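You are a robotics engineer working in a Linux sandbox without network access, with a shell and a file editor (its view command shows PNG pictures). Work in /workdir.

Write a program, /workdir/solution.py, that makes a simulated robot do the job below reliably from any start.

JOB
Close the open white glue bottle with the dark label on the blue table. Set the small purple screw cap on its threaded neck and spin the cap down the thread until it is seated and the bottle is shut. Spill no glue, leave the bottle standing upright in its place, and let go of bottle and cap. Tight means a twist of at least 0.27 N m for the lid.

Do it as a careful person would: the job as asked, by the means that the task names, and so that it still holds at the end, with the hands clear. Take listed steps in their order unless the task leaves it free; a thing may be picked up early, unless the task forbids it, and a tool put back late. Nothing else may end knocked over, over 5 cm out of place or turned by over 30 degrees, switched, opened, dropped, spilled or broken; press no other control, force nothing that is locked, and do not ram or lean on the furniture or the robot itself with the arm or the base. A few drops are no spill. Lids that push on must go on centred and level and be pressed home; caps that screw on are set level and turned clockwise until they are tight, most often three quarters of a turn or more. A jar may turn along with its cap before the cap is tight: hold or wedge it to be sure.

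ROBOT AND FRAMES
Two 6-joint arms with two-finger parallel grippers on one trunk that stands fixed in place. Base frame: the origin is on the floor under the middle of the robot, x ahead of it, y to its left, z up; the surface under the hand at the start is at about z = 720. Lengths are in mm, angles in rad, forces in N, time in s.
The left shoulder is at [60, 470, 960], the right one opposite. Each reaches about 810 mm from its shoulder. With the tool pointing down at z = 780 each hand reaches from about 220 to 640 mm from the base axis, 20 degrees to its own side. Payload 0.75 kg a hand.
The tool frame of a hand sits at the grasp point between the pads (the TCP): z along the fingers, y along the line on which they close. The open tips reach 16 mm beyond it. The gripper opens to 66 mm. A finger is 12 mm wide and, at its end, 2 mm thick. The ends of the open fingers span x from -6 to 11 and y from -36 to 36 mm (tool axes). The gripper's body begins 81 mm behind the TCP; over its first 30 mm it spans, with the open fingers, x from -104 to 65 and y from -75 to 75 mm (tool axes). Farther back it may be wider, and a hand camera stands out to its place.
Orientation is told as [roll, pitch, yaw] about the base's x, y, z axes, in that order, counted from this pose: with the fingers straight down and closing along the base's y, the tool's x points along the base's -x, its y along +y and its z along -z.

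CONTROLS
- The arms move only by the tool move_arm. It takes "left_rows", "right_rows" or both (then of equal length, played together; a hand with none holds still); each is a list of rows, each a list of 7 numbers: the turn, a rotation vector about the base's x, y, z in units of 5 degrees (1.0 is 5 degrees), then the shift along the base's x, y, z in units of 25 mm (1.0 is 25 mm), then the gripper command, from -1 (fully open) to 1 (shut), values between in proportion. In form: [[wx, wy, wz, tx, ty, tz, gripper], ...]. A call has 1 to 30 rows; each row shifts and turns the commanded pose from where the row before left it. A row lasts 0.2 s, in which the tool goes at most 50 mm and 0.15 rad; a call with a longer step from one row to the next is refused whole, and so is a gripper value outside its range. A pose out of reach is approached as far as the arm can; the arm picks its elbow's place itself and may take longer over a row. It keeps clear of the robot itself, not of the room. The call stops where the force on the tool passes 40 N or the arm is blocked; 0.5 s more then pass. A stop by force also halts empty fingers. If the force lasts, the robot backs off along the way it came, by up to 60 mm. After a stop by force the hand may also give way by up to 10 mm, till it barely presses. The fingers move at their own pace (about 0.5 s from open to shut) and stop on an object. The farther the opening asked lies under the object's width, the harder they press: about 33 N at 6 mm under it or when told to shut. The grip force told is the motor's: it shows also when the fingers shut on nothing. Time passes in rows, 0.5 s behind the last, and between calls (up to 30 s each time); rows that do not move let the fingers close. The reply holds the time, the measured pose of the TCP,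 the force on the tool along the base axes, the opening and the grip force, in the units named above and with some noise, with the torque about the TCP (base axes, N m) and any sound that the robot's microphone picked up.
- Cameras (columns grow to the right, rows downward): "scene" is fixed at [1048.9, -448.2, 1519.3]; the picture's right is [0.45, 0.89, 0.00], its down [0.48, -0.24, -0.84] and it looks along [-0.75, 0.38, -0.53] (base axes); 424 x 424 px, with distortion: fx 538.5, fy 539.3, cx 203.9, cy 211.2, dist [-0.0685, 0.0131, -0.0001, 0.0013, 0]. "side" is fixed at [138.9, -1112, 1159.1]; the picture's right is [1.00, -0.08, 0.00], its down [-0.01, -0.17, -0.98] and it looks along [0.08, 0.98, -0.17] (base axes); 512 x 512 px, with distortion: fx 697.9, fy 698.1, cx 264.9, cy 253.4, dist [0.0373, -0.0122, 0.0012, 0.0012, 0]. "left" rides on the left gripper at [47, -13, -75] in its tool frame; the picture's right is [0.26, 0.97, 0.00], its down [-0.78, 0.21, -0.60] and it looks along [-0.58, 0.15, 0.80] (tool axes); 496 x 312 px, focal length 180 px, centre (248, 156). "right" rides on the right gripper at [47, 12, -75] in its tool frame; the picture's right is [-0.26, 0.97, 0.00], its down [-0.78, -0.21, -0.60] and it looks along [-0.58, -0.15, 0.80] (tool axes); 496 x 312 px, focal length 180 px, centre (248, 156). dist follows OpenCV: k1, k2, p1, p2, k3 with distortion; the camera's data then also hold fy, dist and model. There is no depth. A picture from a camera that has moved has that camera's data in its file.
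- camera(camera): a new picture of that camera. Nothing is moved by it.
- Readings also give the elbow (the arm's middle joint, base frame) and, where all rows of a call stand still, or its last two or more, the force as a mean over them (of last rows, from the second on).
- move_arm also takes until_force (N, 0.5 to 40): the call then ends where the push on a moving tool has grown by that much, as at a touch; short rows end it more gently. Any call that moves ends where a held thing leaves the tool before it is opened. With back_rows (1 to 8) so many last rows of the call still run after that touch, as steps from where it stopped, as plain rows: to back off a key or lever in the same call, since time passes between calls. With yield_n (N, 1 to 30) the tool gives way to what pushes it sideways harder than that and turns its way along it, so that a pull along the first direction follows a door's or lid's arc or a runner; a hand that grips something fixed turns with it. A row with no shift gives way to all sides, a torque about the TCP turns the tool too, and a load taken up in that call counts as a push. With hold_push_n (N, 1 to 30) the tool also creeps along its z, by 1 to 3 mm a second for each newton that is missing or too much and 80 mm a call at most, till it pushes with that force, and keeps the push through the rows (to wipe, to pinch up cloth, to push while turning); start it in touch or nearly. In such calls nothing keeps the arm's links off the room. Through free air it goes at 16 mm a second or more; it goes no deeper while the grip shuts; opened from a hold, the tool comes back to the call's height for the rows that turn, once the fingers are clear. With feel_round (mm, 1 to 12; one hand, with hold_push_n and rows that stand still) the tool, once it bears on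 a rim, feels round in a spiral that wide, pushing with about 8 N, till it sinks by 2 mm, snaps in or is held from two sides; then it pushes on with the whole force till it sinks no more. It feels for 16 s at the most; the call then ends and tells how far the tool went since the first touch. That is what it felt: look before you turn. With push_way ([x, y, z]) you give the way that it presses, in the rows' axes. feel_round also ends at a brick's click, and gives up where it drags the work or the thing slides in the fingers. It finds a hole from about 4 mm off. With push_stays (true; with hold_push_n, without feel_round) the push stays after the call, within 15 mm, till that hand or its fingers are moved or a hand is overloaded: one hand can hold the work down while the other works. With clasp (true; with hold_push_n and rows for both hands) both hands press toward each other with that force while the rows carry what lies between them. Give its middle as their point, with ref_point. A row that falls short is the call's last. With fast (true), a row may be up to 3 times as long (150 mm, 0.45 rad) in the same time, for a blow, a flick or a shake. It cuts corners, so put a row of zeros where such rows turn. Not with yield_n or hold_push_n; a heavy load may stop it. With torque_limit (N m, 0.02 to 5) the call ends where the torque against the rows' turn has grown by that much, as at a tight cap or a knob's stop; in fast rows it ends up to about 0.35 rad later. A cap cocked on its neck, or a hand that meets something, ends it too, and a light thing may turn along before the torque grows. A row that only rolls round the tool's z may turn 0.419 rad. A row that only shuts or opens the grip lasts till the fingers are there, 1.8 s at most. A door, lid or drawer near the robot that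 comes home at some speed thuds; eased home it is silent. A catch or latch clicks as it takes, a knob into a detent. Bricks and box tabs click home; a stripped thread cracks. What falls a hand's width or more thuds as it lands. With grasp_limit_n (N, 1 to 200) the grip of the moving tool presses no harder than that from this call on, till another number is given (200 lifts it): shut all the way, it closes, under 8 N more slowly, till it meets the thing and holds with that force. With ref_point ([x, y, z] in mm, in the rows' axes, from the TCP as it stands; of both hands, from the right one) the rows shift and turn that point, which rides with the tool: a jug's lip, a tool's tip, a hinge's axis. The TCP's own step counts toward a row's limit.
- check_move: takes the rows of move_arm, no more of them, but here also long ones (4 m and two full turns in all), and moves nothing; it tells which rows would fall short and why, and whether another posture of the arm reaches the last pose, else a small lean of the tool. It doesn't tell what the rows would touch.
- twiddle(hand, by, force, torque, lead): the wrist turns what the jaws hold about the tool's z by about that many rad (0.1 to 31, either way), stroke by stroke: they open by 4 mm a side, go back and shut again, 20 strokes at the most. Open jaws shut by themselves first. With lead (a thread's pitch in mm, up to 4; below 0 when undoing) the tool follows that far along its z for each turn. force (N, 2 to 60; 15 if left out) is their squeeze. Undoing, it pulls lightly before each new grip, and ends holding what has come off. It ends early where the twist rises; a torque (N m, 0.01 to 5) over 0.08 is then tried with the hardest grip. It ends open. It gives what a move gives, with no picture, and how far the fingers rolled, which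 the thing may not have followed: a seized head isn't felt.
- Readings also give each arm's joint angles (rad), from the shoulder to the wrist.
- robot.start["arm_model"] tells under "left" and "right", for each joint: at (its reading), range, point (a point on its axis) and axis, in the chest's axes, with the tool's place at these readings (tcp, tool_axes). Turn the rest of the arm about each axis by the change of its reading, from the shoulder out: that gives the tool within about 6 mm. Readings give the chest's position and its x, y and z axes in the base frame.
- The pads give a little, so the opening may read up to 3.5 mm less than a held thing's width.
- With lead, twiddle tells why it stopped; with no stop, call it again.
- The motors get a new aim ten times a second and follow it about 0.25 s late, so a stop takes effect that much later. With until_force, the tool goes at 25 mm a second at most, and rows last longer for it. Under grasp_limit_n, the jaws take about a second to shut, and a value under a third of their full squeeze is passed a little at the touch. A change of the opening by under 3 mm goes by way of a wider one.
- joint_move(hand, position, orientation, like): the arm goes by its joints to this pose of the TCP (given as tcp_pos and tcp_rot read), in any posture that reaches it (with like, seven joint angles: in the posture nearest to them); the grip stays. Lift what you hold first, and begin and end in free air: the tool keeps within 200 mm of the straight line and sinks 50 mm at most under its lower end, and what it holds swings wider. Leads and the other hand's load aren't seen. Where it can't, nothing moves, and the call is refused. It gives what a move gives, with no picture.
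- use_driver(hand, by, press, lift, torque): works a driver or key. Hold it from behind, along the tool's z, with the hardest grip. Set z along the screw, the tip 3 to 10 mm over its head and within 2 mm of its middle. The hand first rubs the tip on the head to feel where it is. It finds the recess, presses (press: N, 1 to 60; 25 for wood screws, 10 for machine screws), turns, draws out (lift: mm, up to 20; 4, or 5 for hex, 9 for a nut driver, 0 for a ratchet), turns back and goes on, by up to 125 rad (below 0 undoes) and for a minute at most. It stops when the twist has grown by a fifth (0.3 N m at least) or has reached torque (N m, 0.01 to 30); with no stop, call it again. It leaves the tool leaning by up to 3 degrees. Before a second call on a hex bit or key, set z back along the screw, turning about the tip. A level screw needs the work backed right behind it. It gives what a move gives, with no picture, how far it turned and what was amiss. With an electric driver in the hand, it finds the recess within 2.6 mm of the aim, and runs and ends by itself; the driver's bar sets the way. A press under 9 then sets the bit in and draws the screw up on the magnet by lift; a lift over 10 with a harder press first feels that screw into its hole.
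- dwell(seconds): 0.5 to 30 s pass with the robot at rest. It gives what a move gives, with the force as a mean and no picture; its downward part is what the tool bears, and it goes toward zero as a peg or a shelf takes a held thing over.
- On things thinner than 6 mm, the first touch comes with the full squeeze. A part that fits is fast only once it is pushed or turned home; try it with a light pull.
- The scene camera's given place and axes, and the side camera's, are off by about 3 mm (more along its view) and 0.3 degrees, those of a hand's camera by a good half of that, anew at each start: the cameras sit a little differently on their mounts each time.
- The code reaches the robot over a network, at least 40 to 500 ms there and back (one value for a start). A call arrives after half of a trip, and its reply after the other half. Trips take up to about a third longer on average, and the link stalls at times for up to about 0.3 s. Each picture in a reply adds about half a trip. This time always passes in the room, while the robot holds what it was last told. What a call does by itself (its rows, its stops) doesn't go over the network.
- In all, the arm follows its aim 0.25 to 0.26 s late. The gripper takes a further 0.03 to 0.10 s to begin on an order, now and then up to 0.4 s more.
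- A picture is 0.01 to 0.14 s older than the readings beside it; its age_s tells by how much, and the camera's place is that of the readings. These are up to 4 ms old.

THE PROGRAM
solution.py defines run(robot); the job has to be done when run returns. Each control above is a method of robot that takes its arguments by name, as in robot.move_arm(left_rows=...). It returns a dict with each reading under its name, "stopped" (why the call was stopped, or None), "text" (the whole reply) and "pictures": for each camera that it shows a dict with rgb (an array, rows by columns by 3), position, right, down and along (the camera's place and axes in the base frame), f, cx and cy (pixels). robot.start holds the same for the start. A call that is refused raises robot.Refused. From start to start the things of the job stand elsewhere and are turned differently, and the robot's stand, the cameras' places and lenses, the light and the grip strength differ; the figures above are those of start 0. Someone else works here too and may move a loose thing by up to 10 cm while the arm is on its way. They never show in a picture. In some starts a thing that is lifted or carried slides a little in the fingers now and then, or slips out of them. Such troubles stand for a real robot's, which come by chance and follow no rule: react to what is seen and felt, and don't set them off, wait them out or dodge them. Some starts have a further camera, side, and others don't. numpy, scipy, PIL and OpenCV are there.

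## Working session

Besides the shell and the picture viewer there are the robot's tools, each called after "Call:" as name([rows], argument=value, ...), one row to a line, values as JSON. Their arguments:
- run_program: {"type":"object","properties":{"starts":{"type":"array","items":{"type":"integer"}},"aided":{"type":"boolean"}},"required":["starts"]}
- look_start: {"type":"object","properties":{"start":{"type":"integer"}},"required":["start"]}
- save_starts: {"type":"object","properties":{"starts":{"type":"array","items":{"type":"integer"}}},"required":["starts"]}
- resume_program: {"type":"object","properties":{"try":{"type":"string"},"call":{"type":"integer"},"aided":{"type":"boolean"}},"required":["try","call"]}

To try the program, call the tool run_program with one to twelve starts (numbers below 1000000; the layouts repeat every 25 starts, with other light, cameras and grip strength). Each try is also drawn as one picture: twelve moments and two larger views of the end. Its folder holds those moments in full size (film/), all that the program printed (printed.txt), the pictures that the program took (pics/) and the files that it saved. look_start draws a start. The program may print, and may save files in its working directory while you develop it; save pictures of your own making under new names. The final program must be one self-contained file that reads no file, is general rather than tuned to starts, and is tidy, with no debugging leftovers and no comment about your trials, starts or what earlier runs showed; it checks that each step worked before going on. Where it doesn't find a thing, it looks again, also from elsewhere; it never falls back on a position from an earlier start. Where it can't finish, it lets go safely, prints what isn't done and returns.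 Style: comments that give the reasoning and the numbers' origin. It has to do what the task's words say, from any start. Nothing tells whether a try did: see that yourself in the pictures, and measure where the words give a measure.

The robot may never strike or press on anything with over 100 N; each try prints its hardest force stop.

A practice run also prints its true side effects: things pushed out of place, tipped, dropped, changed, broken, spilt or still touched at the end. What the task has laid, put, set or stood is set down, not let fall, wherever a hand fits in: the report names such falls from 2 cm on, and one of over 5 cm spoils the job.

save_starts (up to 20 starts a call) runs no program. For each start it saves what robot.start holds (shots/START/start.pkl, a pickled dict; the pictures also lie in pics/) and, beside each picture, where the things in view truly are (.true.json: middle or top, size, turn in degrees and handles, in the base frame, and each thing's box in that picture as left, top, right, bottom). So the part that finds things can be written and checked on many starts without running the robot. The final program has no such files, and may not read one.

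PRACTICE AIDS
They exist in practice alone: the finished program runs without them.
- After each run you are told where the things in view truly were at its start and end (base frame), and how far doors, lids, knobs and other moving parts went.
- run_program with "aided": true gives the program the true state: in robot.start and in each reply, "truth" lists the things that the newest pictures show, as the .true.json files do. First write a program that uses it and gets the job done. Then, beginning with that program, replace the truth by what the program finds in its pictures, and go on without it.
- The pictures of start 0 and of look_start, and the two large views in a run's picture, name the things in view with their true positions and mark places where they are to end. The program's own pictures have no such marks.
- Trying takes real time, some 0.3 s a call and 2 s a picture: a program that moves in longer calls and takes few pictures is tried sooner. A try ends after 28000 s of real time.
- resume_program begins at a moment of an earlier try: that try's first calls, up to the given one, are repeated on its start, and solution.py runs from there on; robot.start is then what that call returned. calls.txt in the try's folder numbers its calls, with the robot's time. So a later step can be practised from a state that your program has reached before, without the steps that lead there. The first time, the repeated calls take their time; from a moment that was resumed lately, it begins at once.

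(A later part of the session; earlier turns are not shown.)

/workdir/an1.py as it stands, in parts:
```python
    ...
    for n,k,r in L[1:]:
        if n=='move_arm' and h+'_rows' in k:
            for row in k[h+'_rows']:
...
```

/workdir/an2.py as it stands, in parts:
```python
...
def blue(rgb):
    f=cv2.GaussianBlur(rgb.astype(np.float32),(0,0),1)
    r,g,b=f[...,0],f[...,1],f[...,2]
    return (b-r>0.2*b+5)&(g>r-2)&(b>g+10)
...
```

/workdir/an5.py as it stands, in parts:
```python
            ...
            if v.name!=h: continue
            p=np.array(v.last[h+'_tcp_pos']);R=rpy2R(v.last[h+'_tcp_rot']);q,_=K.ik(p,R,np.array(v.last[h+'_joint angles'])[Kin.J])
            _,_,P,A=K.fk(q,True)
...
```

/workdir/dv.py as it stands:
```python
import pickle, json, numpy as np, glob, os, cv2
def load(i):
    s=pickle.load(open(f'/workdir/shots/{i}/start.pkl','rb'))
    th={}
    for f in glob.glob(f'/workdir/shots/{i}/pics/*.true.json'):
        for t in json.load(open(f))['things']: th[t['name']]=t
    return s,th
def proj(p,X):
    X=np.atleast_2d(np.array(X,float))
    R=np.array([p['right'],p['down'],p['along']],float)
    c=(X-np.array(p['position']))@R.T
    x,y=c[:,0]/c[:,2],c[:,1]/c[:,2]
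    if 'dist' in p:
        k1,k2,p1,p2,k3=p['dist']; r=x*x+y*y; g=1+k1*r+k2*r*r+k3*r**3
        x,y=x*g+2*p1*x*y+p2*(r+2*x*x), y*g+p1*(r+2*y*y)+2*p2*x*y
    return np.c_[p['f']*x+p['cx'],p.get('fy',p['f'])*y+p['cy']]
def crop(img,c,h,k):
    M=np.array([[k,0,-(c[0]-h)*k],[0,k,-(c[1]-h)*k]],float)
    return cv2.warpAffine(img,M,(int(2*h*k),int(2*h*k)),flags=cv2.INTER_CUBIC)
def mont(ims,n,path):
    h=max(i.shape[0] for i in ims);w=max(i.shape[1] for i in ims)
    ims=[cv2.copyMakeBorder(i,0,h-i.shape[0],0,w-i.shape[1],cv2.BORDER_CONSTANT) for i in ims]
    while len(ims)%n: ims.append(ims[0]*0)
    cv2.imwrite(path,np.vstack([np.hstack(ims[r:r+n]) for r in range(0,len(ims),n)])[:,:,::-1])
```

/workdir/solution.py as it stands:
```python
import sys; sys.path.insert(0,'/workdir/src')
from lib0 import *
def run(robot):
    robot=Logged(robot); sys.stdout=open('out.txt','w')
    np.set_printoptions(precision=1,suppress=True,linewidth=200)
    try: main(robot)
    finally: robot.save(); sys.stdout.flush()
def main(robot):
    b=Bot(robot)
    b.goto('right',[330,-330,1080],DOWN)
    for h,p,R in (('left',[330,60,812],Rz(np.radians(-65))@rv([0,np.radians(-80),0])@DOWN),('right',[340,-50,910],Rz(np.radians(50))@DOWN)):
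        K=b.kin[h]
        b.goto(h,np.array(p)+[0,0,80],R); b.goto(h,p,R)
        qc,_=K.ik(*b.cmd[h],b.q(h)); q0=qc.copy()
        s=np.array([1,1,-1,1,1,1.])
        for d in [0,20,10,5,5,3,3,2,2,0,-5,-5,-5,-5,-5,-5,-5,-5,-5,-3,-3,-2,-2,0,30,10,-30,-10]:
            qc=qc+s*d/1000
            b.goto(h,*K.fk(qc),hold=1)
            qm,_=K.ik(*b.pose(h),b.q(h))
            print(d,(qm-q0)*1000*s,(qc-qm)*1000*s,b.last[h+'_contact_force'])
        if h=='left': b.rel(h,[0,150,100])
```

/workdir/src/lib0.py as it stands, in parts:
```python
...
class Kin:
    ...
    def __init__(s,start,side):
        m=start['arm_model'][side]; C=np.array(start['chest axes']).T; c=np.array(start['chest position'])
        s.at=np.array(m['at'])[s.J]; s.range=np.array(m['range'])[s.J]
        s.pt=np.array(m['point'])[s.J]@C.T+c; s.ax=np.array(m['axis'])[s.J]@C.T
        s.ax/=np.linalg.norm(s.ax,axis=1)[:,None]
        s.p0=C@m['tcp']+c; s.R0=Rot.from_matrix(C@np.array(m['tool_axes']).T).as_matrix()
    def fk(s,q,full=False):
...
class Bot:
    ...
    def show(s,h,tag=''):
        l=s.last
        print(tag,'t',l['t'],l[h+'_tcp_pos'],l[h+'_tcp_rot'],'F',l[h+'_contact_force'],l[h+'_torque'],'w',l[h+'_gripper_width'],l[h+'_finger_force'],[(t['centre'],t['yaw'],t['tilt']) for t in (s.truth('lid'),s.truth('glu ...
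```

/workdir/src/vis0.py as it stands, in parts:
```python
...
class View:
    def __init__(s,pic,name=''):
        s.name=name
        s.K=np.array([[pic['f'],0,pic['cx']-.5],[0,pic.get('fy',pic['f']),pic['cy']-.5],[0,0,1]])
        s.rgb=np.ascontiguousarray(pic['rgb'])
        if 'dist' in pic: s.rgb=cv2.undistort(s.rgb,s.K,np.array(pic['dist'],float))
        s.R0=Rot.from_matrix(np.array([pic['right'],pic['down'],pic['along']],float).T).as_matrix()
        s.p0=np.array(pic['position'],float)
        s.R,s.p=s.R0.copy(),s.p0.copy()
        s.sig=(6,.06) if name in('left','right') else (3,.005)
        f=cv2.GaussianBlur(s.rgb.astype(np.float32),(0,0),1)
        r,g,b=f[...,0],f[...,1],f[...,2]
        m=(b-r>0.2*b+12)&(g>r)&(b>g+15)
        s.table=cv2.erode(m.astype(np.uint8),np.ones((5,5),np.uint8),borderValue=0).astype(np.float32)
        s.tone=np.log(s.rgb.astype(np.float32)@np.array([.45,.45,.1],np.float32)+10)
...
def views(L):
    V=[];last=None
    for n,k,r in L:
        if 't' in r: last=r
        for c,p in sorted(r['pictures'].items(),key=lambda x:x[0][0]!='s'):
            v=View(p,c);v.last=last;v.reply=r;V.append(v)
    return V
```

```bash
cd /workdir; cat > src/p1.py <<'E'
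import numpy as np
import cv2
from scipy import ndimage
from scipy.optimize import least_squares
from scipy.spatial.transform import Rotation

TABLE_Z = 720.0
UP = np.array([0.0, 0.0, 1.0])
DEG = np.pi / 180


class GiveUp(Exception):
    """The job cannot go on; the text says why."""


def turn(vector):
    return cv2.Rodrigues(np.asarray(vector, float))[0]


def turn_of(matrix):
    return Rotation.from_matrix(matrix).as_rotvec()


def length(vector):
    return float(np.linalg.norm(vector))


def unit(vector):
    return vector / np.linalg.norm(vector, axis=-1, keepdims=True)


def turn_between(a, b):
    """The shortest turn (a rotation vector) that takes direction a to direction b."""
    axis = np.cross(a, b)
    return axis * np.arctan2(length(axis), a @ b) / max(length(axis), 1e-9)


def wrap(angle, period=2 * np.pi):
    return (angle + period / 2) % period - period / 2


class Pose:
    """A place p and axes R (as columns)."""

    def __init__(self, p, R):
        self.p, self.R = np.array(p, float), np.array(R, float)

    def __matmul__(self, other):
        if isinstance(other, Pose):
            return Pose(self.p + self.R @ other.p, self.R @ other.R)
        return self.p + np.asarray(other, float) @ self.R.T

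    def inverse(self):
        return Pose(-self.p @ self.R, self.R.T)

    def shifted(self, by):
        return Pose(self.p + by, self.R)

    def turned(self, vector, about=None):
        about, R = self.p if about is None else about, turn(vector)
        return Pose(about + R @ (self.p - about), R @ self.R)

    def toward(self, other, share):
        return Pose(self.p + share * (other.p - self.p), turn(share * turn_of(other.R @ self.R.T)) @ self.R)

    def minus(self, other):
        return np.r_[self.p - other.p, turn_of(self.R @ other.R.T)]

    def plus(self, step):
        return Pose(self.p + step[:3], turn(step[3:]) @ self.R)

    @property
    def z(self):
        return self.R[:, 2]

    @property
    def yaw(self):
        return np.arctan2(self.R[1, 0], self.R[0, 0])

    @property
    def tilt(self):
        return length(turn_between(UP, self.z))


def tool_axes(heading, dip):
    """Fingers that point along `heading` and `dip` below the level, closing on a level line."""
    return turn(heading * UP) @ turn([0, dip - np.pi / 2, 0]) @ np.diag([-1.0, 1.0, -1.0])


# ---------------------------------------------------------------- pictures and the table's pattern

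# The table is mapped in 2 mm cells, about what a pixel covers, over all that the hands can reach.
CELL, MAP_CORNER, MAP_SHAPE = 2.0, np.array([140.0, -560.0]), (400, 560)


class View:
    """A picture without lens distortion, and the best guess of its camera's pose."""

    def __init__(self, name, picture):
        self.name = name
        # The given centre counts from the picture's edge, OpenCV from the first pixel's middle.
        self.K = np.array([[picture["f"], 0, picture["cx"] - 0.5],
                           [0, picture.get("fy", picture["f"]), picture["cy"] - 0.5], [0, 0, 1]])
        rgb = np.ascontiguousarray(picture["rgb"], np.float32)
        if "dist" in picture:
            maps = cv2.initUndistortRectifyMap(self.K, np.array(picture["dist"], float), None, self.K,
                                               rgb.shape[1::-1], cv2.CV_32FC1)
            rgb = cv2.remap(rgb, *maps, cv2.INTER_CUBIC, borderMode=cv2.BORDER_REPLICATE).clip(0, 255)
        self.rgb = rgb
        axes = np.array([picture["right"], picture["down"], picture["along"]], float).T
        self.pose = self.told = Pose(picture["position"], Rotation.from_matrix(axes).as_matrix())
        r, g, b = cv2.split(cv2.GaussianBlur(rgb, (0, 0), 1))
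        self.blue = (b - r > 0.2 * b + 12) & (g > r) & (b > g + 15)

    def project(self, points):
        seen = (np.atleast_2d(points) - self.pose.p) @ self.pose.R @ self.K.T
        return seen[:, :2] / np.maximum(seen[:, 2:], 1.0)

    def rays(self, pixels):
        pixels = np.atleast_2d(pixels)
        return unit(np.c_[pixels, np.ones(len(pixels))] @ np.linalg.inv(self.K).T @ self.pose.R.T)

    def at_height(self, pixels, z):
        rays = self.rays(pixels)
        return self.pose.p + rays * (z - self.pose.p[2]) / np.minimum(rays[:, 2:], -1e-3)

    def flatten(self):
        """Lays the table's part of the picture out on the map: its pattern, and a weight for each cell."""
        eye, R = self.pose.p, self.pose.R
        x0, y0 = MAP_CORNER - eye[:2]
        dz, half = TABLE_Z - eye[2], CELL / 2
        homography = self.K @ R.T @ np.array([[0, half, x0 - half / 2], [half, 0, y0 - half / 2], [0, 0, dz]])

        def warp(image):
            fine = cv2.warpPerspective(image, homography, (2 * MAP_SHAPE[1], 2 * MAP_SHAPE[0]),
                                       flags=cv2.INTER_LINEAR | cv2.WARP_INVERSE_MAP)
            return cv2.resize(fine, MAP_SHAPE[::-1], interpolation=cv2.INTER_AREA)

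        rows, columns = np.ogrid[:MAP_SHAPE[0], :MAP_SHAPE[1]]
        depth = (x0 + CELL * rows) * R[0, 2] + (y0 + CELL * columns) * R[1, 2] + dz * R[2, 2]
        pixel_mm = np.sqrt(np.maximum(depth, 1) ** 3 / abs(dz)) / self.K[0, 0]
        bare = cv2.erode(self.blue.astype(np.float32), np.ones((5, 5)), borderValue=0)
        valid = ((warp(bare) > 0.99) & (depth > 10) & (pixel_mm < 4.5)).astype(np.float32)

        def blur(image, sigma):
            return cv2.GaussianBlur(image * valid, (0, 0), sigma) / (cv2.GaussianBlur(valid, (0, 0), sigma) + 1e-6)

        # Blue often saturates, so red and green carry the pattern. A band pass of the
        # logarithm drops exposure, shading and grain.
        tone = warp(np.log(self.rgb @ np.float32([0.45, 0.45, 0.1]) + 10))
        pattern = blur(tone, 0.9) - blur(tone, 4)
        self.pattern = valid * pattern / np.sqrt(blur(pattern ** 2, 6) + 0.006 ** 2)
        self.weight = (valid / (pixel_mm ** 2 + 2)).astype(np.float32)


def mosaic(views):
    weight = sum(view.weight for view in views)
    return sum(view.pattern * view.weight for view in views) / (weight + 1e-9), weight


def match_patches(view, pattern, weight, reach, half=14, least=0.45):
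    """Table points in a flattened view, and where another pattern shows them within `reach` cells."""
    shared = cv2.blur(((view.weight > 0) & (weight > 0)).astype(np.float32), (2 * half + 1,) * 2)
    wide, found = half + reach, []
    for i in range(wide, MAP_SHAPE[0] - wide, 15):
        for j in range(wide, MAP_SHAPE[1] - wide, 15):
            if shared[i, j] < 0.7:
                continue
            score = cv2.matchTemplate(pattern[i - wide:i + wide + 1, j - wide:j + wide + 1],
                                      view.pattern[i - half:i + half + 1, j - half:j + half + 1], cv2.TM_CCORR_NORMED)
            _, best, _, (v, u) = cv2.minMaxLoc(score)
            if best > least and 0 < min(u, v) and max(u, v) < 2 * reach:
                before, after = score[[u - 1, u], [v, v - 1]], score[[u + 1, u], [v, v + 1]]
                du, dv = 0.5 * (before - after) / (before + after - 2 * best - 1e-9)
                found.append([[i, j], [i + u - reach + du, j + v - reach + dv]])
    cells = np.reshape(found, (-1, 2, 2))
    points = np.concatenate([MAP_CORNER + CELL * cells, np.full((len(cells), 2, 1), TABLE_Z)], 2)
    return points[:, 0], points[:, 1]


def align_roughly(view, pattern, weight):
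    """Turns a hand's view so that most of its patches fall on the map. 6 degrees are some 30 cells."""
    view.flatten()
    here, there = (unit(points - view.pose.p) for points in match_patches(view, pattern, weight, 30, 18, 0.25))
    if len(here) < 8:
        return False

    def best_turn(chosen):
        U, _, Vt = np.linalg.svd(there[chosen].T @ here[chosen] + 1e-3 * np.eye(3))
        return U @ np.diag([1, 1, np.linalg.det(U @ Vt)]) @ Vt

    pairs = np.random.default_rng(0).integers(len(here), size=(300, 2))
    agree = max((np.linalg.norm(here @ best_turn(pair).T - there, axis=1) < 0.015 for pair in pairs), key=np.sum)
    if agree.sum() < max(8, 0.25 * len(here)):
        return False
    view.pose = Pose(view.pose.p, best_turn(agree) @ view.pose.R)
    view.flatten()
    return True


def table_hits(pose, rays):
    """Where camera rays meet the table, and how that moves with a small step of the camera's pose."""
    rays = rays @ pose.R.T
    arms = rays * (TABLE_Z - pose.p[2]) / rays[:, 2:]
    slide = np.zeros((len(rays), 2, 3))
    slide[:, :, :2] = np.eye(2)
    slide[:, :, 2] = -rays[:, :2] / rays[:, 2:]
    return (pose.p + arms)[:, :2], np.concatenate([slide, np.cross(arms[:, None], slide)], 2)


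def adjust_views(views, reach, scatter):
    """Moves all cameras at once till they agree on the table's pattern; gives each one's count of matches."""
    links, counts = [], np.zeros(len(views))
    for i, a in enumerate(views):
        for j, b in enumerate(views[:i]):
            in_a, in_b = match_patches(a, b.pattern, b.weight, reach)
            if len(in_a) > 3:
                links.append((i, j, a.pose.inverse() @ in_a, b.pose.inverse() @ in_b))
    for _ in range(8):
        normal, slope = np.zeros((6 * len(views),) * 2), np.zeros(6 * len(views))
        counts[:] = 0
        for i, view in enumerate(views):
            # The stated errors, in the camera's axes. They count tenfold because
            # overlapping patches are not independent of each other.
            spread = [6, 6, 6] + [3.5 * DEG] * 3 if view.name in ("left", "right") else [2, 2, 8] + [0.2 * DEG] * 3
            axes = np.kron(np.eye(2), view.told.R)
            own = slice(6 * i, 6 * i + 6)
            normal[own, own] = 10 * axes / np.square(spread) @ axes.T
            slope[own] = normal[own, own] @ view.pose.minus(view.told)
        for i, j, rays_a, rays_b in links:
            (hit_a, by_a), (hit_b, by_b) = table_hits(views[i].pose, rays_a), table_hits(views[j].pose, rays_b)
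            miss = hit_a - hit_b
            trust = 1 / (1 + (miss ** 2).sum(1) / scatter ** 2) ** 2
            rates = np.concatenate([by_a, -by_b], 2).reshape(-1, 12)
            weighted = rates.T * np.repeat(trust, 2) / scatter ** 2
            both = np.r_[6 * i:6 * i + 6, 6 * j:6 * j + 6]
            normal[np.ix_(both, both)] += weighted @ rates
            slope[both] += weighted @ miss.ravel()
            counts[[i, j]] += trust.sum()
        for view, step in zip(views, -np.linalg.solve(normal, slope).reshape(-1, 6)):
            view.pose = view.pose.plus(step)
    for view in views:
        view.flatten()
    return counts
E
cat > src/p2.py <<'E'


# ---------------------------------------------------------------- the arms

JOINTS = [0, 1, 3, 4, 5, 6]     # the third of the seven readings is a dummy
OPEN = 66.0
# Friction holds each joint about this far (rad) behind its command, whichever way it last went.
# The shoulder and the elbow, which bear the arm, stick most.
STICTION = np.array([0.0025, 0.019, 0.008, 0.003, 0.005, 0.003])


class Arm:
    """One arm. Its poses are true ones as far as `errors` knows how the readings are off."""

    def __init__(self, link, side):
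        self.link, self.side = link, side
        model = link.start["arm_model"][side]
        chest = Pose(link.start["chest position"], np.transpose(link.start["chest axes"]))
        self.rest, self.range = np.array(model["at"])[JOINTS], np.array(model["range"])[JOINTS]
        self.points = chest @ np.array(model["point"])[JOINTS]
        self.axes = unit(np.array(model["axis"])[JOINTS] @ chest.R.T)
        tool = chest @ Pose(model["tcp"], np.transpose(model["tool_axes"]))
        self.tool = Pose(tool.p, Rotation.from_matrix(tool.R).as_matrix())
        self.shoulder = self.points[1]
        self.mount = self.read_pose().inverse() @ View(side, link.start["pictures"][side]).told
        # Offsets of the six joints, the shift of the arm's foot, the shift and turn of the camera.
        self.errors = np.zeros(15)
        self.opening = OPEN
        self.aim = self.joints()

    def reading(self, name):
        return self.link.last[f"{self.side}_{name}"]

    def read_pose(self):
        axes = Rotation.from_euler("xyz", self.reading("tcp_rot")).as_matrix() @ np.diag([-1.0, 1.0, -1.0])
        return Pose(self.reading("tcp_pos"), axes)

    def chain(self, q):
        """The tool's pose as it would be read at these angles, and each joint's point and axis."""
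        R, shift, points, axes = np.eye(3), np.zeros(3), [], []
        for point, axis, angle in zip(self.points, self.axes, q - self.rest):
            points.append(R @ point + shift)
            axes.append(R @ axis)
            R = R @ turn(axis * angle)
            shift = points[-1] - R @ point
        return Pose(shift, R) @ self.tool, np.array(points), np.array(axes)

    def invert(self, goal, q):
        """Joint angles near q that read as `goal`, and whether they reach it."""
        scale = np.array([1, 1, 1, 200, 200, 200.0])    # the hand is 200 mm long
        for _ in range(25):
            pose, points, axes = self.chain(q)
            miss = goal.minus(pose) * scale
            if length(miss) < 0.01:
                return q, True
            rates = np.vstack([np.cross(axes, pose.p - points).T, axes.T]) * scale[:, None]
            step = np.linalg.solve(rates.T @ rates + np.eye(6), rates.T @ miss)
            q = q + step * min(1.0, 0.4 / np.abs(step).max())
        return q, False

    def joints(self):
        """The pose is read with more digits than the angles, so they are refined from it."""
        return self.invert(self.read_pose(), np.array(self.reading("joint angles"))[JOINTS])[0]

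    def pose_at(self, q):
        return self.chain(q + self.errors[:6])[0].shifted(self.errors[6:9])

    def pose(self):
        return self.pose_at(self.joints())

    def camera_at(self, q):
        return self.pose_at(q) @ self.mount.plus(self.errors[9:])

    def solve(self, goal, near):
        """Joint readings that put the tool truly at `goal`, or None."""
        q, reached = self.invert(goal.shifted(-self.errors[6:9]), near + self.errors[:6])
        return q - self.errors[:6] if reached else None

    def calibrate(self, views):
        """Fits the errors to views whose true poses the table's pattern has given."""
        spread = np.repeat([0.7 * DEG, 3 * DEG, 4.0, 2.0, 0.2 * DEG], 3)

        def misses(errors):
            self.errors = errors
            each = [self.camera_at(view.q).minus(view.pose) / np.repeat([0.7, 0.12 * DEG], 3) for view in views]
            return np.r_[np.ravel(each), errors / spread]

        fit = least_squares(misses, least_squares(misses, self.errors, x_scale=spread).x, x_scale=spread,
                            loss="soft_l1", f_scale=2)
        return np.abs(misses(fit.x)[:-15].reshape(-1, 6)).max(1)

    def look(self):
        view = View(self.side, self.link.call("camera", camera=self.side)["pictures"][self.side])
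        view.q = self.joints()
        view.pose = self.camera_at(view.q)
        return view

    def line(self, goal, step=25.0, step_turn=0.11, start=None):
        """Joint angles along the straight way to `goal`, one for each row, or None if out of reach."""
        q = self.joints() if start is None else start
        origin = self.pose_at(q)
        way = goal.minus(origin)
        count = int(max(length(way[:3]) / step, length(way[3:]) / step_turn)) + 1
        path = []
        for share in np.arange(1, count + 1) / count:
            q = self.solve(origin.toward(goal, share), q)
            if q is None:
                return None
            path.append(q)
        return path

    def row(self, step=np.zeros(6)):
        return [*map(float, step[3:] / (5 * DEG)), *map(float, step[:3] / 25), 1 - 2 * self.opening / OPEN]

    def play(self, rows, **options):
        for first in range(0, len(rows), 30):
            reply = self.link.call("move_arm", **{self.side + "_rows": rows[first:first + 30]}, **options)
            if reply["stopped"]:
                break
        return reply

    def follow(self, path, **options):
        """Goes through these joint angles, leading each joint by its stiction. Tells what stopped it, if anything."""
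        before = start = self.joints()
        lead, travel = self.aim - before, np.zeros(6)
        rows, aimed = [], self.chain(self.aim)[0]
        for q in path:
            change = q - before
            travel = np.where(change * travel < 0, change, travel + change)
            lead = np.where(np.abs(travel) > 0.0012, np.sign(travel) * STICTION, lead)
            pose = self.chain(q + lead)[0]
            step = pose.minus(aimed)
            parts = int(max(length(step[:3]) / 48, length(step[3:]) / 0.145)) + 1
            rows += [self.row(step / parts)] * parts
            before, aimed = q, pose
        stopped = self.play(rows + [self.row()], **options)["stopped"]
        self.aim, now = before + lead, self.joints()
        if stopped:
            self.aim = now + np.clip(self.aim - now, -STICTION, STICTION)
        else:
            # The command is never read back. A joint that has slid lies its stiction behind it, though.
            slid = (np.abs(travel) > 0.0012) | (np.abs(now - start) > 0.003)
            self.aim += np.where(slid, 0.7 * (now - before), 0.0)
        return stopped

    def settle(self, goal, within=0.8, tries=4):
        for _ in range(tries):
            miss = goal.minus(self.pose())
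            if length(miss[:3]) < within and length(miss[3:]) < within * DEG:
                break
            self.follow(self.line(goal))

    def grip(self, opening, **options):
        self.opening = opening
        self.play([self.row()] * 2, **options)
        return self.reading("gripper_width")


class Link:
    """The robot, and its newest readings."""

    def __init__(self, robot):
        self.robot, self.start, self.last = robot, robot.start, robot.start

    def call(self, name, **arguments):
        reply = getattr(self.robot, name)(**arguments)
        if "t" in reply:
            self.last = reply
        return reply
E
cat > src/dev.py <<'E'
import sys,pickle,traceback
import numpy as np
class Logged:
    def __init__(s,robot):
        s._r=robot; s.start=robot.start; s.Refused=robot.Refused; s.log=[('start',{},robot.start)]
    def __getattr__(s,n):
        def f(**k):
            r=getattr(s._r,n)(**k); s.log.append((n,k,r))
            if r['stopped']: print('   #%d STOPPED'%(len(s.log)-1),n,r['stopped'])
            ex={a:b for a,b in r.items() if not a.startswith(('left_','right_','chest')) and 'joints allow' not in a and a not in('t','text','stopped','truth','pictures','taken')}
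            if ex: print('   #%d'%(len(s.log)-1),n,ex)
            return r
        return f
    def truth(s,name):
        for n,k,r in s.log[::-1]:
            for t in r.get('truth',[]):
                if t['name']==name: return t
    def show(s,arm,tag=''):
        P=arm.pose()
        print('#%d'%(len(s.log)-1),tag,P.p,'z',np.degrees(P.z[:2]),'F',arm.reading('contact_force'),arm.reading('torque'),'w',arm.reading('gripper_width'),arm.reading('finger_force'),[(t['centre'],t['yaw'],t['tilt']) for t in (s.truth('lid'),s.truth('glue bottle')) if t])
def devrun(main,robot):
    robot=Logged(robot); old=sys.stdout; sys.stdout=open('out.txt','w')
    np.set_printoptions(precision=1,suppress=True,linewidth=200)
    try: main(robot)
    except Exception: traceback.print_exc(file=sys.stdout); traceback.print_exc(file=old)
    finally: pickle.dump(robot.log,open('log.pkl','wb')); sys.stdout.flush(); sys.stdout=old
E
cat > src/x1.py <<'E'

import sys; sys.path.insert(0,'/workdir/src')
from dev import *
def run(robot): devrun(main,robot)
def survey(link,arms):
    V=[View(n,p) for n,p in link.start['pictures'].items() if n[0]=='s']
    for v in V: v.flatten()
    for a,sg in zip(arms,(1,-1)):
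        a.follow(a.line(Pose([300,sg*250,1080],tool_axes(0,np.pi/2))))
    for a,sg in zip(arms,(1,-1)):
        for x,y,z,hd,dip in [(330,110,1040,0,90),(440,170,1030,50,85),(430,260,1060,110,90),(290,300,1080,45,90)]:
            a.follow(a.line(Pose([x,sg*y,z],tool_axes(-sg*hd*DEG,dip*DEG))))
            v=a.look(); print(align_roughly(v,*mosaic(V))); V.append(v)
    for r,s in((8,5),(4,2),(3,1)): c=adjust_views(V,r,s)
    print(c)
    for a in arms:
        print(a.calibrate([v for v in V if v.name==a.side]),np.degrees(a.errors[:6]),a.errors[6:12])
def main(robot):
    link=Link(robot); L,R=arms=[Arm(link,s) for s in('left','right')]
    survey(link,arms)
    link.call('camera',camera='scene')
    b=robot.truth('glue bottle'); c=np.array(b['centre']); hd=wrap(b['yaw']*DEG+1,np.pi)-1
    A=tool_axes(hd,10*DEG); G=Pose(np.r_[c[:2],812]+8*A[:,2],A); pre=G.shifted(-80*G.z)
    L.follow(L.line(Pose([330,200,1050],tool_axes(-45*DEG,90*DEG))))
    L.follow(L.line(Pose([350,180,1000],tool_axes(-45*DEG,-10*DEG))))
    L.follow(L.line(pre.shifted(60*UP)));L.look();L.follow(L.line(pre)); robot.show(L,'pre'); print(pre.p,L.joints()/DEG)
    L.settle(pre); robot.show(L,'pre'); L.look()
    L.follow(L.line(G,10)); robot.show(L,'G'); print(G.p);L.settle(G); robot.show(L,'G'); L.look()
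    L.grip(0,grasp_limit_n=7); link.call('camera',camera='scene'); robot.show(L,'shut')
    L.grip(0,grasp_limit_n=200); robot.show(L,'shut')
    L.follow(L.line(G.shifted(10*UP),5)); robot.show(L,'lift')
    W=G.shifted([-50,10,0]).turned(25*DEG*UP)
    L.follow(L.line(W.shifted(10*UP),10)); robot.show(L,'carry')
    for dz in(3,0,-2):
        L.follow(L.line(W.shifted(dz*UP),3)); robot.show(L,'down')
    L.look();R.look()
    cap=np.array(robot.truth('lid')['centre']); C=Pose(np.r_[cap[:2],742],tool_axes(70*DEG,90*DEG))
    R.follow(R.line(C.shifted([0,-60,230])));R.look()
    for dz in(120,60,35):
        R.follow(R.line(C.shifted(dz*UP)));R.look();robot.show(R,'over')
    R.settle(C.shifted(35*UP));robot.show(R,'over')
    R.follow(R.line(C,8));robot.show(R,'at');R.settle(C);R.look();robot.show(R,'at')
    R.grip(0);robot.show(R,'shut');R.look()
    R.follow(R.line(C.shifted([0,-10,60])));R.look();robot.show(R,'up')
    R.follow(R.line(C.shifted([0,-30,205])));R.look();robot.show(R,'up')
    n=np.array(robot.truth('glue bottle')['centre'])
    N=Pose(np.r_[n[:2],945],C.R)
    R.follow(R.line(N));R.look();robot.show(R,'neck')
    R.follow(R.line(N.shifted(-20*UP),6));R.settle(N.shifted(-20*UP));R.look();robot.show(R,'neck');L.look();link.call('camera',camera='side')
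    R.play([R.row()]);robot.show(R,'end')
    pickle.dump((link.start,[(a.errors,a.aim,a.opening) for a in arms]),open('state.pkl','wb'))
E
cat src/p1.py src/p2.py src/x1.py > solution.py
cat > last.sh <<'E'
#!/bin/bash
n=$(ls /workdir/runs | tail -1 | cut -d_ -f1)
for d in /workdir/runs/${n}_*; do echo "== $d"; cat $d/out.txt | cut -c1-${1:-260}; done
E
chmod +x last.sh
```

```text
(no output)
```

Call:
run_program(starts=[22], aided=true)

```text
start 22: the program ran to its end; ended at 95 s after 76 calls; force stops 0; side effects: glue is still touched; glue/cap is still touched; glue/cap does not stay where it was left; picture: runs/006_start22/film.png
truly, at the start (base frame, mm): glue bottle middle [338.0, -10.0, 806.0], turned 89.0 degrees; cleaner spray trigger middle [520.0, -289.0, 900.0], turned to -0.0 degrees (shut 0.0, open 20.0); lid middle [410.0, -20.0, 735.0], turned -180.0 degrees; cleaner spray middle [520.0, -320.0, 832.0], turned -90.0 degrees
truly, at the end (base frame, mm): glue bottle middle [296.0, -5.0, 806.0], turned 108.0 degrees; lid middle [299.0, -6.0, 919.0], turned 179.0 degrees
truly, parts that move: cleaner spray trigger turns from 0 (shut) to 20 (open) degrees: -0 at the start, -0 to -0 on the way, -0 at the end
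```

```bash
cd /workdir; ./last.sh
```

```text
== /workdir/runs/006_start22
True
True
True
True
True
True
True
True
[295.9 135.4 395.4 383.3 365.8 384.9 288.2 219.6 238.8 158.6]
[0.7 1.2 0.5 0.8] [ 0.1 -0.1  0.4 -0.1  2.  -1.9] [ 3.7  0.1 -0.5 -2.6  2.2 -0.2]
[0.5 1.4 0.7 1. ] [-0.7 -0.   0.1  3.5  1.  -0.6] [ 4.4 -3.1  0.4  1.5  0.7 -0.3]
   #21 move_arm {'left hand out of reach, approached as far as the arm can': "row 10 (row 10: the arm can't take that pose from this posture; short by 12.0 mm and 0.052 rad)"}
#24 pre [335.6  71.8 827.3] z [  0.8 -55.8] F [-6.8, 5.4, 9.3] [0.39, -0.01, 0.18] w 66.0 0.0 [([410.0, -20.0, 735.0], -180.0, 0), ([338.0, -10.0, 806.0], 89.0, 0)]
[339.2  60.9 824.5] [  37.    39.1  120.7  122.4   63.3 -161.3]
#28 pre [336.2  61.8 822.9] z [ -1.2 -56.4] F [2.0, -3.5, 4.8] [0.26, -0.03, 0.16] w 66.0 0.0 [([410.0, -20.0, 735.0], -180.0, 0), ([338.0, -10.0, 806.0], 89.0, 0)]
#30 G [338.2 -16.5 808.3] z [ -1.  -56.4] F [-6.6, 9.5, 7.7] [-0.33, -0.04, -0.26] w 66.0 0.0 [([410.0, -20.0, 735.0], -180.0, 0), ([338.0, -10.0, 806.0], 89.0, 0)]
[337.9 -17.9 810.6]
#34 G [339.3 -18.8 811.7] z [ -0.9 -56.4] F [-2.2, 3.9, -7.5] [-0.29, 0.04, 0.03] w 66.0 0.0 [([410.0, -20.0, 735.0], -180.0, 0), ([338.0, -10.0, 806.0], 89.0, 0)]
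#37 shut [338.7 -20.3 813.2] z [ -1.3 -56.5] F [-0.3, 0.4, -1.3] [-0.04, 0.06, 0.02] w 39.6 9.5 [([410.0, -20.0, 735.0], -180.0, 0), ([344.0, -10.0, 807.0], 90.0, 3)]
#38 shut [338.8 -20.4 813.5] z [ -1.3 -56.5] F [-1.1, 0.5, -0.5] [-0.05, 0.02, 0.0] w 39.1 31.8 [([410.0, -20.0, 735.0], -180.0, 0), ([344.0, -10.0, 807.0], 90.0, 3)]
#39 lift [335.7 -16.6 813.7] z [ -1.1 -56.3] F [8.3, -9.6, -10.2] [-0.4, -0.04, -0.14] w 38.9 31.2 [([410.0, -20.0, 735.0], -180.0, 0), ([341.0, -6.0, 807.0], 90.0, 3)]
   #40 move_arm {'left hand out of reach, approached as far as the arm can': 'row 5 (row 5: joint 6 at its end (1 is at the shoulder); short by 7.0 mm and 0.052 rad)'}
#40 carry [296.6  -8.2 822.6] z [ 20.2 -52.6] F [6.3, -9.0, -12.9] [0.36, 0.1, -0.04] w 39.8 33.6 [([410.0, -20.0, 735.0], -180.0, 0), ([301.0, -1.0, 808.0], 107.0, 4)]
#41 down [297.6  -6.7 822.6] z [ 22.5 -51.9] F [5.4, -3.1, 9.4] [0.58, 0.03, -0.1] w 39.6 33.2 [([410.0, -20.0, 735.0], -180.0, 0), ([301.0, 1.0, 808.0], 109.0, 4)]
   #42 move_arm {'left hand out of reach, approached as far as the arm can': "row 5 (row 5: the arm would meet the robot's body; short by 4.0 mm and 0.035 rad)"}
#42 down [297.7  -6.5 822.6] z [ 22.7 -51.9] F [4.1, 3.6, 13.0] [0.47, 0.0, -0.14] w 39.6 33.2 [([410.0, -20.0, 735.0], -180.0, 0), ([301.0, 1.0, 808.0], 109.0, 4)]
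   #43 move_arm {'left hand out of reach, approached as far as the arm can': "row 6 (row 6: the arm would meet the robot's body; short by 3.0 mm and 0.017 rad)"}
#43 down [293.5 -11.2 820.9] z [ 22.1 -52.2] F [1.5, 7.2, 13.9] [0.25, -0.14, -0.12] w 39.4 32.9 [([410.0, -20.0, 735.0], -180.0, 0), ([297.0, -3.0, 807.0], 108.0, 0)]
#49 over [408.  -20.8 857.9] z [-0.3 -0.2] F [-15.9, -23.1, 1.6] [-0.26, 0.28, 0.03] w 66.0 0.0 [([410.0, -20.0, 735.0], -180.0, 0), ([297.0, -4.0, 806.0], 108.0, 0)]
#51 over [409.7 -23.2 802.3] z [ 0.1 -0.1] F [4.7, 6.8, 5.3] [-0.22, 0.32, -0.07] w 66.0 0.0 [([410.0, -20.0, 735.0], -180.0, 0), ([297.0, -4.0, 806.0], 108.0, 0)]
#53 over [409.2 -20.1 777.7] z [0.1 0.2] F [-9.9, -14.2, 4.9] [-0.39, 0.11, 0.08] w 66.0 0.0 [([410.0, -20.0, 735.0], -180.0, 0), ([297.0, -4.0, 806.0], 108.0, 0)]
#57 over [409.7 -19.4 776. ] z [-0.2 -0.1] F [-18.9, -24.7, 2.3] [0.23, -0.32, 0.05] w 66.0 0.1 [([410.0, -20.0, 735.0], -180.0, 0), ([297.0, -5.0, 806.0], 108.0, 0)]
#58 at [409.7 -20.6 741.9] z [-0.1  0.1] F [1.2, 2.6, 5.3] [-0.29, 0.15, 0.03] w 66.0 0.1 [([410.0, -20.0, 735.0], -180.0, 0), ([297.0, -5.0, 806.0], 108.0, 0)]
#59 at [409.7 -20.6 741.9] z [-0.1  0.1] F [1.2, 2.6, 5.3] [-0.29, 0.15, 0.03] w 66.0 0.1 [([410.0, -20.0, 735.0], -180.0, 0), ([297.0, -5.0, 806.0], 108.0, 0)]
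#60 shut [410.5 -21.2 741.5] z [0.1 0. ] F [-0.3, 0.1, 5.9] [-0.12, 0.13, 0.03] w 28.1 32.6 [([413.0, -21.0, 735.0], 179.0, 0), ([296.0, -5.0, 806.0], 108.0, 0)]
#63 up [410.  -30.4 796.7] z [-0.3 -0.5] F [18.4, 23.8, -6.9] [0.25, -0.28, 0.0] w 28.1 32.3 [([412.0, -31.0, 790.0], 179.0, 0), ([296.0, -5.0, 806.0], 108.0, 0)]
#65 up [414.3 -45.8 947.2] z [-0.5 -0.1] F [-3.0, -2.5, -9.4] [0.21, -0.34, -0.03] w 28.1 32.9 [([417.0, -47.0, 941.0], 179.0, 0), ([296.0, -5.0, 806.0], 108.0, 0)]
#67 neck [297.3  -3.5 946.9] z [1. 0.] F [12.9, 26.9, 2.8] [-0.25, 0.23, -0.01] w 28.1 32.9 [([300.0, -4.0, 941.0], 179.0, 1), ([296.0, -5.0, 806.0], 108.0, 0)]
#73 neck [296.8  -4.9 925.4] z [0.1 0.1] F [2.2, 4.6, 7.4] [-0.35, 0.16, -0.02] w 28.1 33.5 [([300.0, -5.0, 919.0], 179.0, 0), ([296.0, -5.0, 806.0], 108.0, 0)]
#76 end [296.6  -5.1 924.8] z [ 0.1 -0. ] F [2.6, 2.8, 6.4] [-0.3, 0.14, 0.02] w 28.1 32.5 [([299.0, -6.0, 919.0], 179.0, 0), ([296.0, -5.0, 806.0], 108.0, 0)]
```

```bash
cd /workdir; cat > shw.py <<'E'
import sys,pickle,cv2,glob
from dv import mont
run=sys.argv[1]; L=pickle.load(open(glob.glob(f'runs/{run}*/log.pkl')[0],'rb'))
idx=[i for i,l in enumerate(L) if l[0]=='camera']
if len(sys.argv)<3: print([(i,L[i][1]['camera']) for i in idx]); sys.exit()
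n=int(sys.argv[2]); k=float(sys.argv[3])
ims=[]
for a in sys.argv[4:]:
    i=int(a); i=idx[i] if i<0 else i
    im=list(L[i][2]['pictures'].values())[0]['rgb']; s=k*312/im.shape[0]
    ims.append(cv2.resize(im,None,fx=s,fy=s,interpolation=cv2.INTER_CUBIC if s>=1 else cv2.INTER_AREA))
mont(ims,n,'pics/a.png')
E
python3 shw.py 006; python3 shw.py 006 4 1 23 29 35 52 54 -9 -8 -6 -5 -4 -3 -2 -1 2>&1 | tail -1;  python3 shw.py 006 4 1 23 29 35 50 52 -8 -7 -5 -4 -3 -2 -1
```

```text
[(4, 'left'), (6, 'left'), (8, 'left'), (10, 'left'), (12, 'right'), (14, 'right'), (16, 'right'), (18, 'right'), (19, 'scene'), (23, 'left'), (29, 'left'), (35, 'left'), (37, 'scene'), (44, 'left'), (45, 'right'), (47, 'right'), (49, 'right'), (51, 'right'), (53, 'right'), (59, 'right'), (61, 'right'), (63, 'right'), (65, 'right'), (67, 'right'), (73, 'right'), (74, 'left'), (75, 'side')]
IndexError: list index out of rangeTraceback (most recent call last):
  File "/workdir/shw.py", line 10, in <module>
    im=list(L[i][2]['pictures'].values())[0]['rgb']; s=k*312/im.shape[0]
       ~~~~~~~~~~~~~~~~~~~~~~~~~~~~~~~~~~^^^
IndexError: list index out of range
```

View /workdir/pics/a.png

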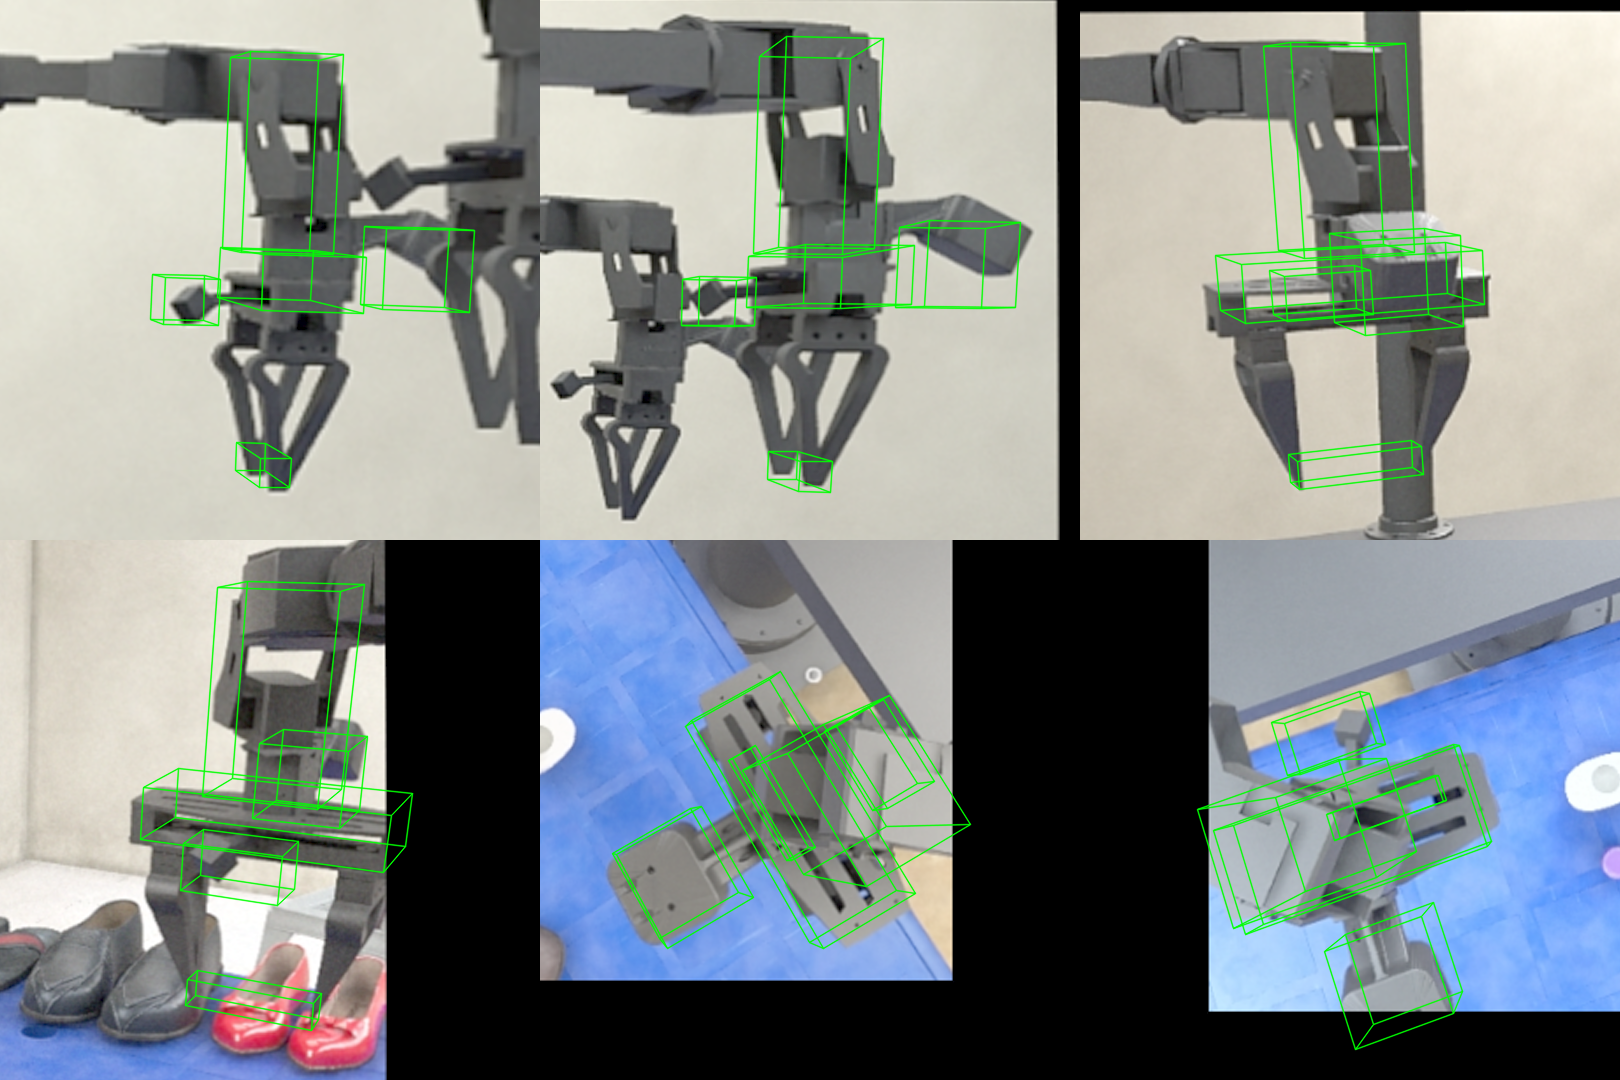

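```bash
cd /workdir; rm pics/a.png; python3 shw.py 006 3 1 29 35 74 51 53 59 65 73 75
```

```text
(no output)
```

View /workdir/pics/a.png

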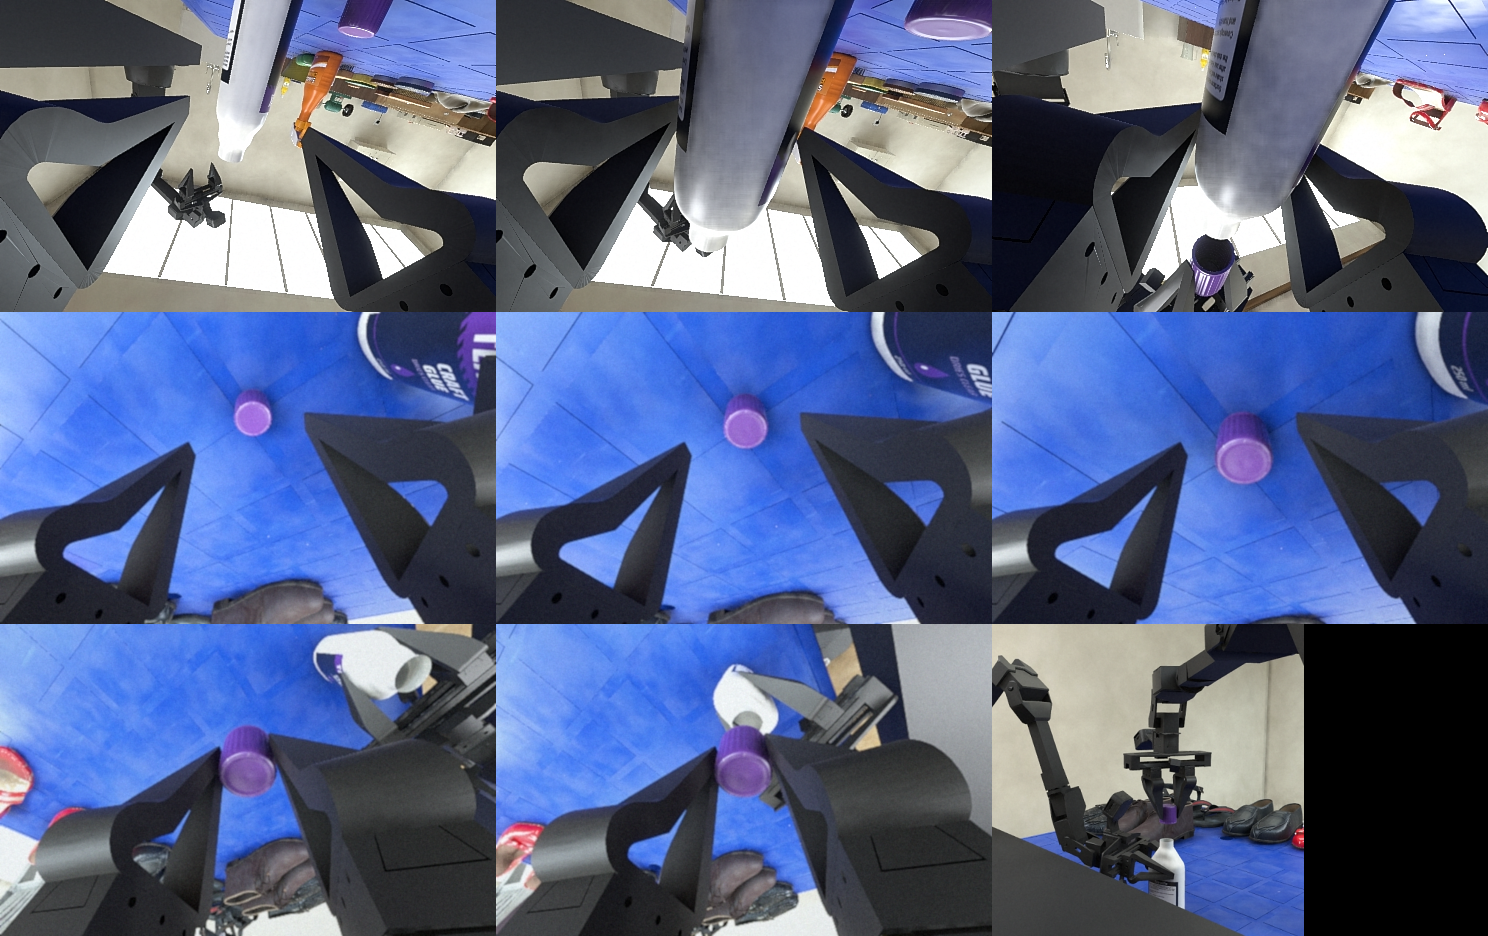

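```bash
cd /workdir; cat > src/x2.py <<'E'

import sys; sys.path.insert(0,'/workdir/src')
from dev import *
def run(robot): devrun(main,robot)
def main(robot):
    st,S=pickle.load(open('/workdir/runs/006_start22/state.pkl','rb'))
    link=Link(robot); link.start=link.last=st
    L,R=arms=[Arm(link,s) for s in('left','right')]; link.last=robot.start
    for a,s in zip(arms,S): a.errors,a.aim,a.opening=s
    link.call('camera',camera='side')
    N=Pose(R.pose().p+[-3.3,.5,0],tool_axes(70*DEG,90*DEG))
    R.settle(N,.5);robot.show(R,'al')
    for z in (918,914,910,906,903):
        N.p[2]=z;R.follow(R.line(N,3));robot.show(R,z)
    for i in range(3):
        R.play([R.row(np.r_[0,0,-2.,0,0,0]),R.row()]);robot.show(R,'push')
    R.look();link.call('camera',camera='side')
    for i in range(6):
        r=link.call('twiddle',hand='right',by=2.0,force=20,torque=0.35,lead=3);robot.show(R,'tw')
    print(r['text'])
    R.look();L.look();link.call('camera',camera='side')
E
cat src/p1.py src/p2.py src/x2.py > solution.py
```

```text
(no output)
```

Call:
resume_program(try="006_start22", call=76, aided=true)

```text
start 22: the program ran to its end; ended at 258 s after 24 calls; force stops 0; side effects: glue is still touched; picture: runs/007_start22/film.png
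truly, at the start (base frame, mm): glue bottle middle [338.0, -10.0, 806.0], turned 89.0 degrees; cleaner spray trigger middle [520.0, -289.0, 900.0], turned to -0.0 degrees (shut 0.0, open 20.0); lid middle [410.0, -20.0, 735.0], turned -180.0 degrees; cleaner spray middle [520.0, -320.0, 832.0], turned -90.0 degrees
truly, at the end (base frame, mm): glue bottle middle [295.0, -6.0, 807.0], turned 108.0 degrees; lid middle [296.0, -6.0, 882.0], turned 178.0 degrees; cleaner spray middle [520.0, -320.0, 832.0], turned -90.0 degrees
truly, parts that move: cleaner spray trigger turns from 0 (shut) to 20 (open) degrees: -0 at the start, -0 to -0 on the way, -0 at the end
```

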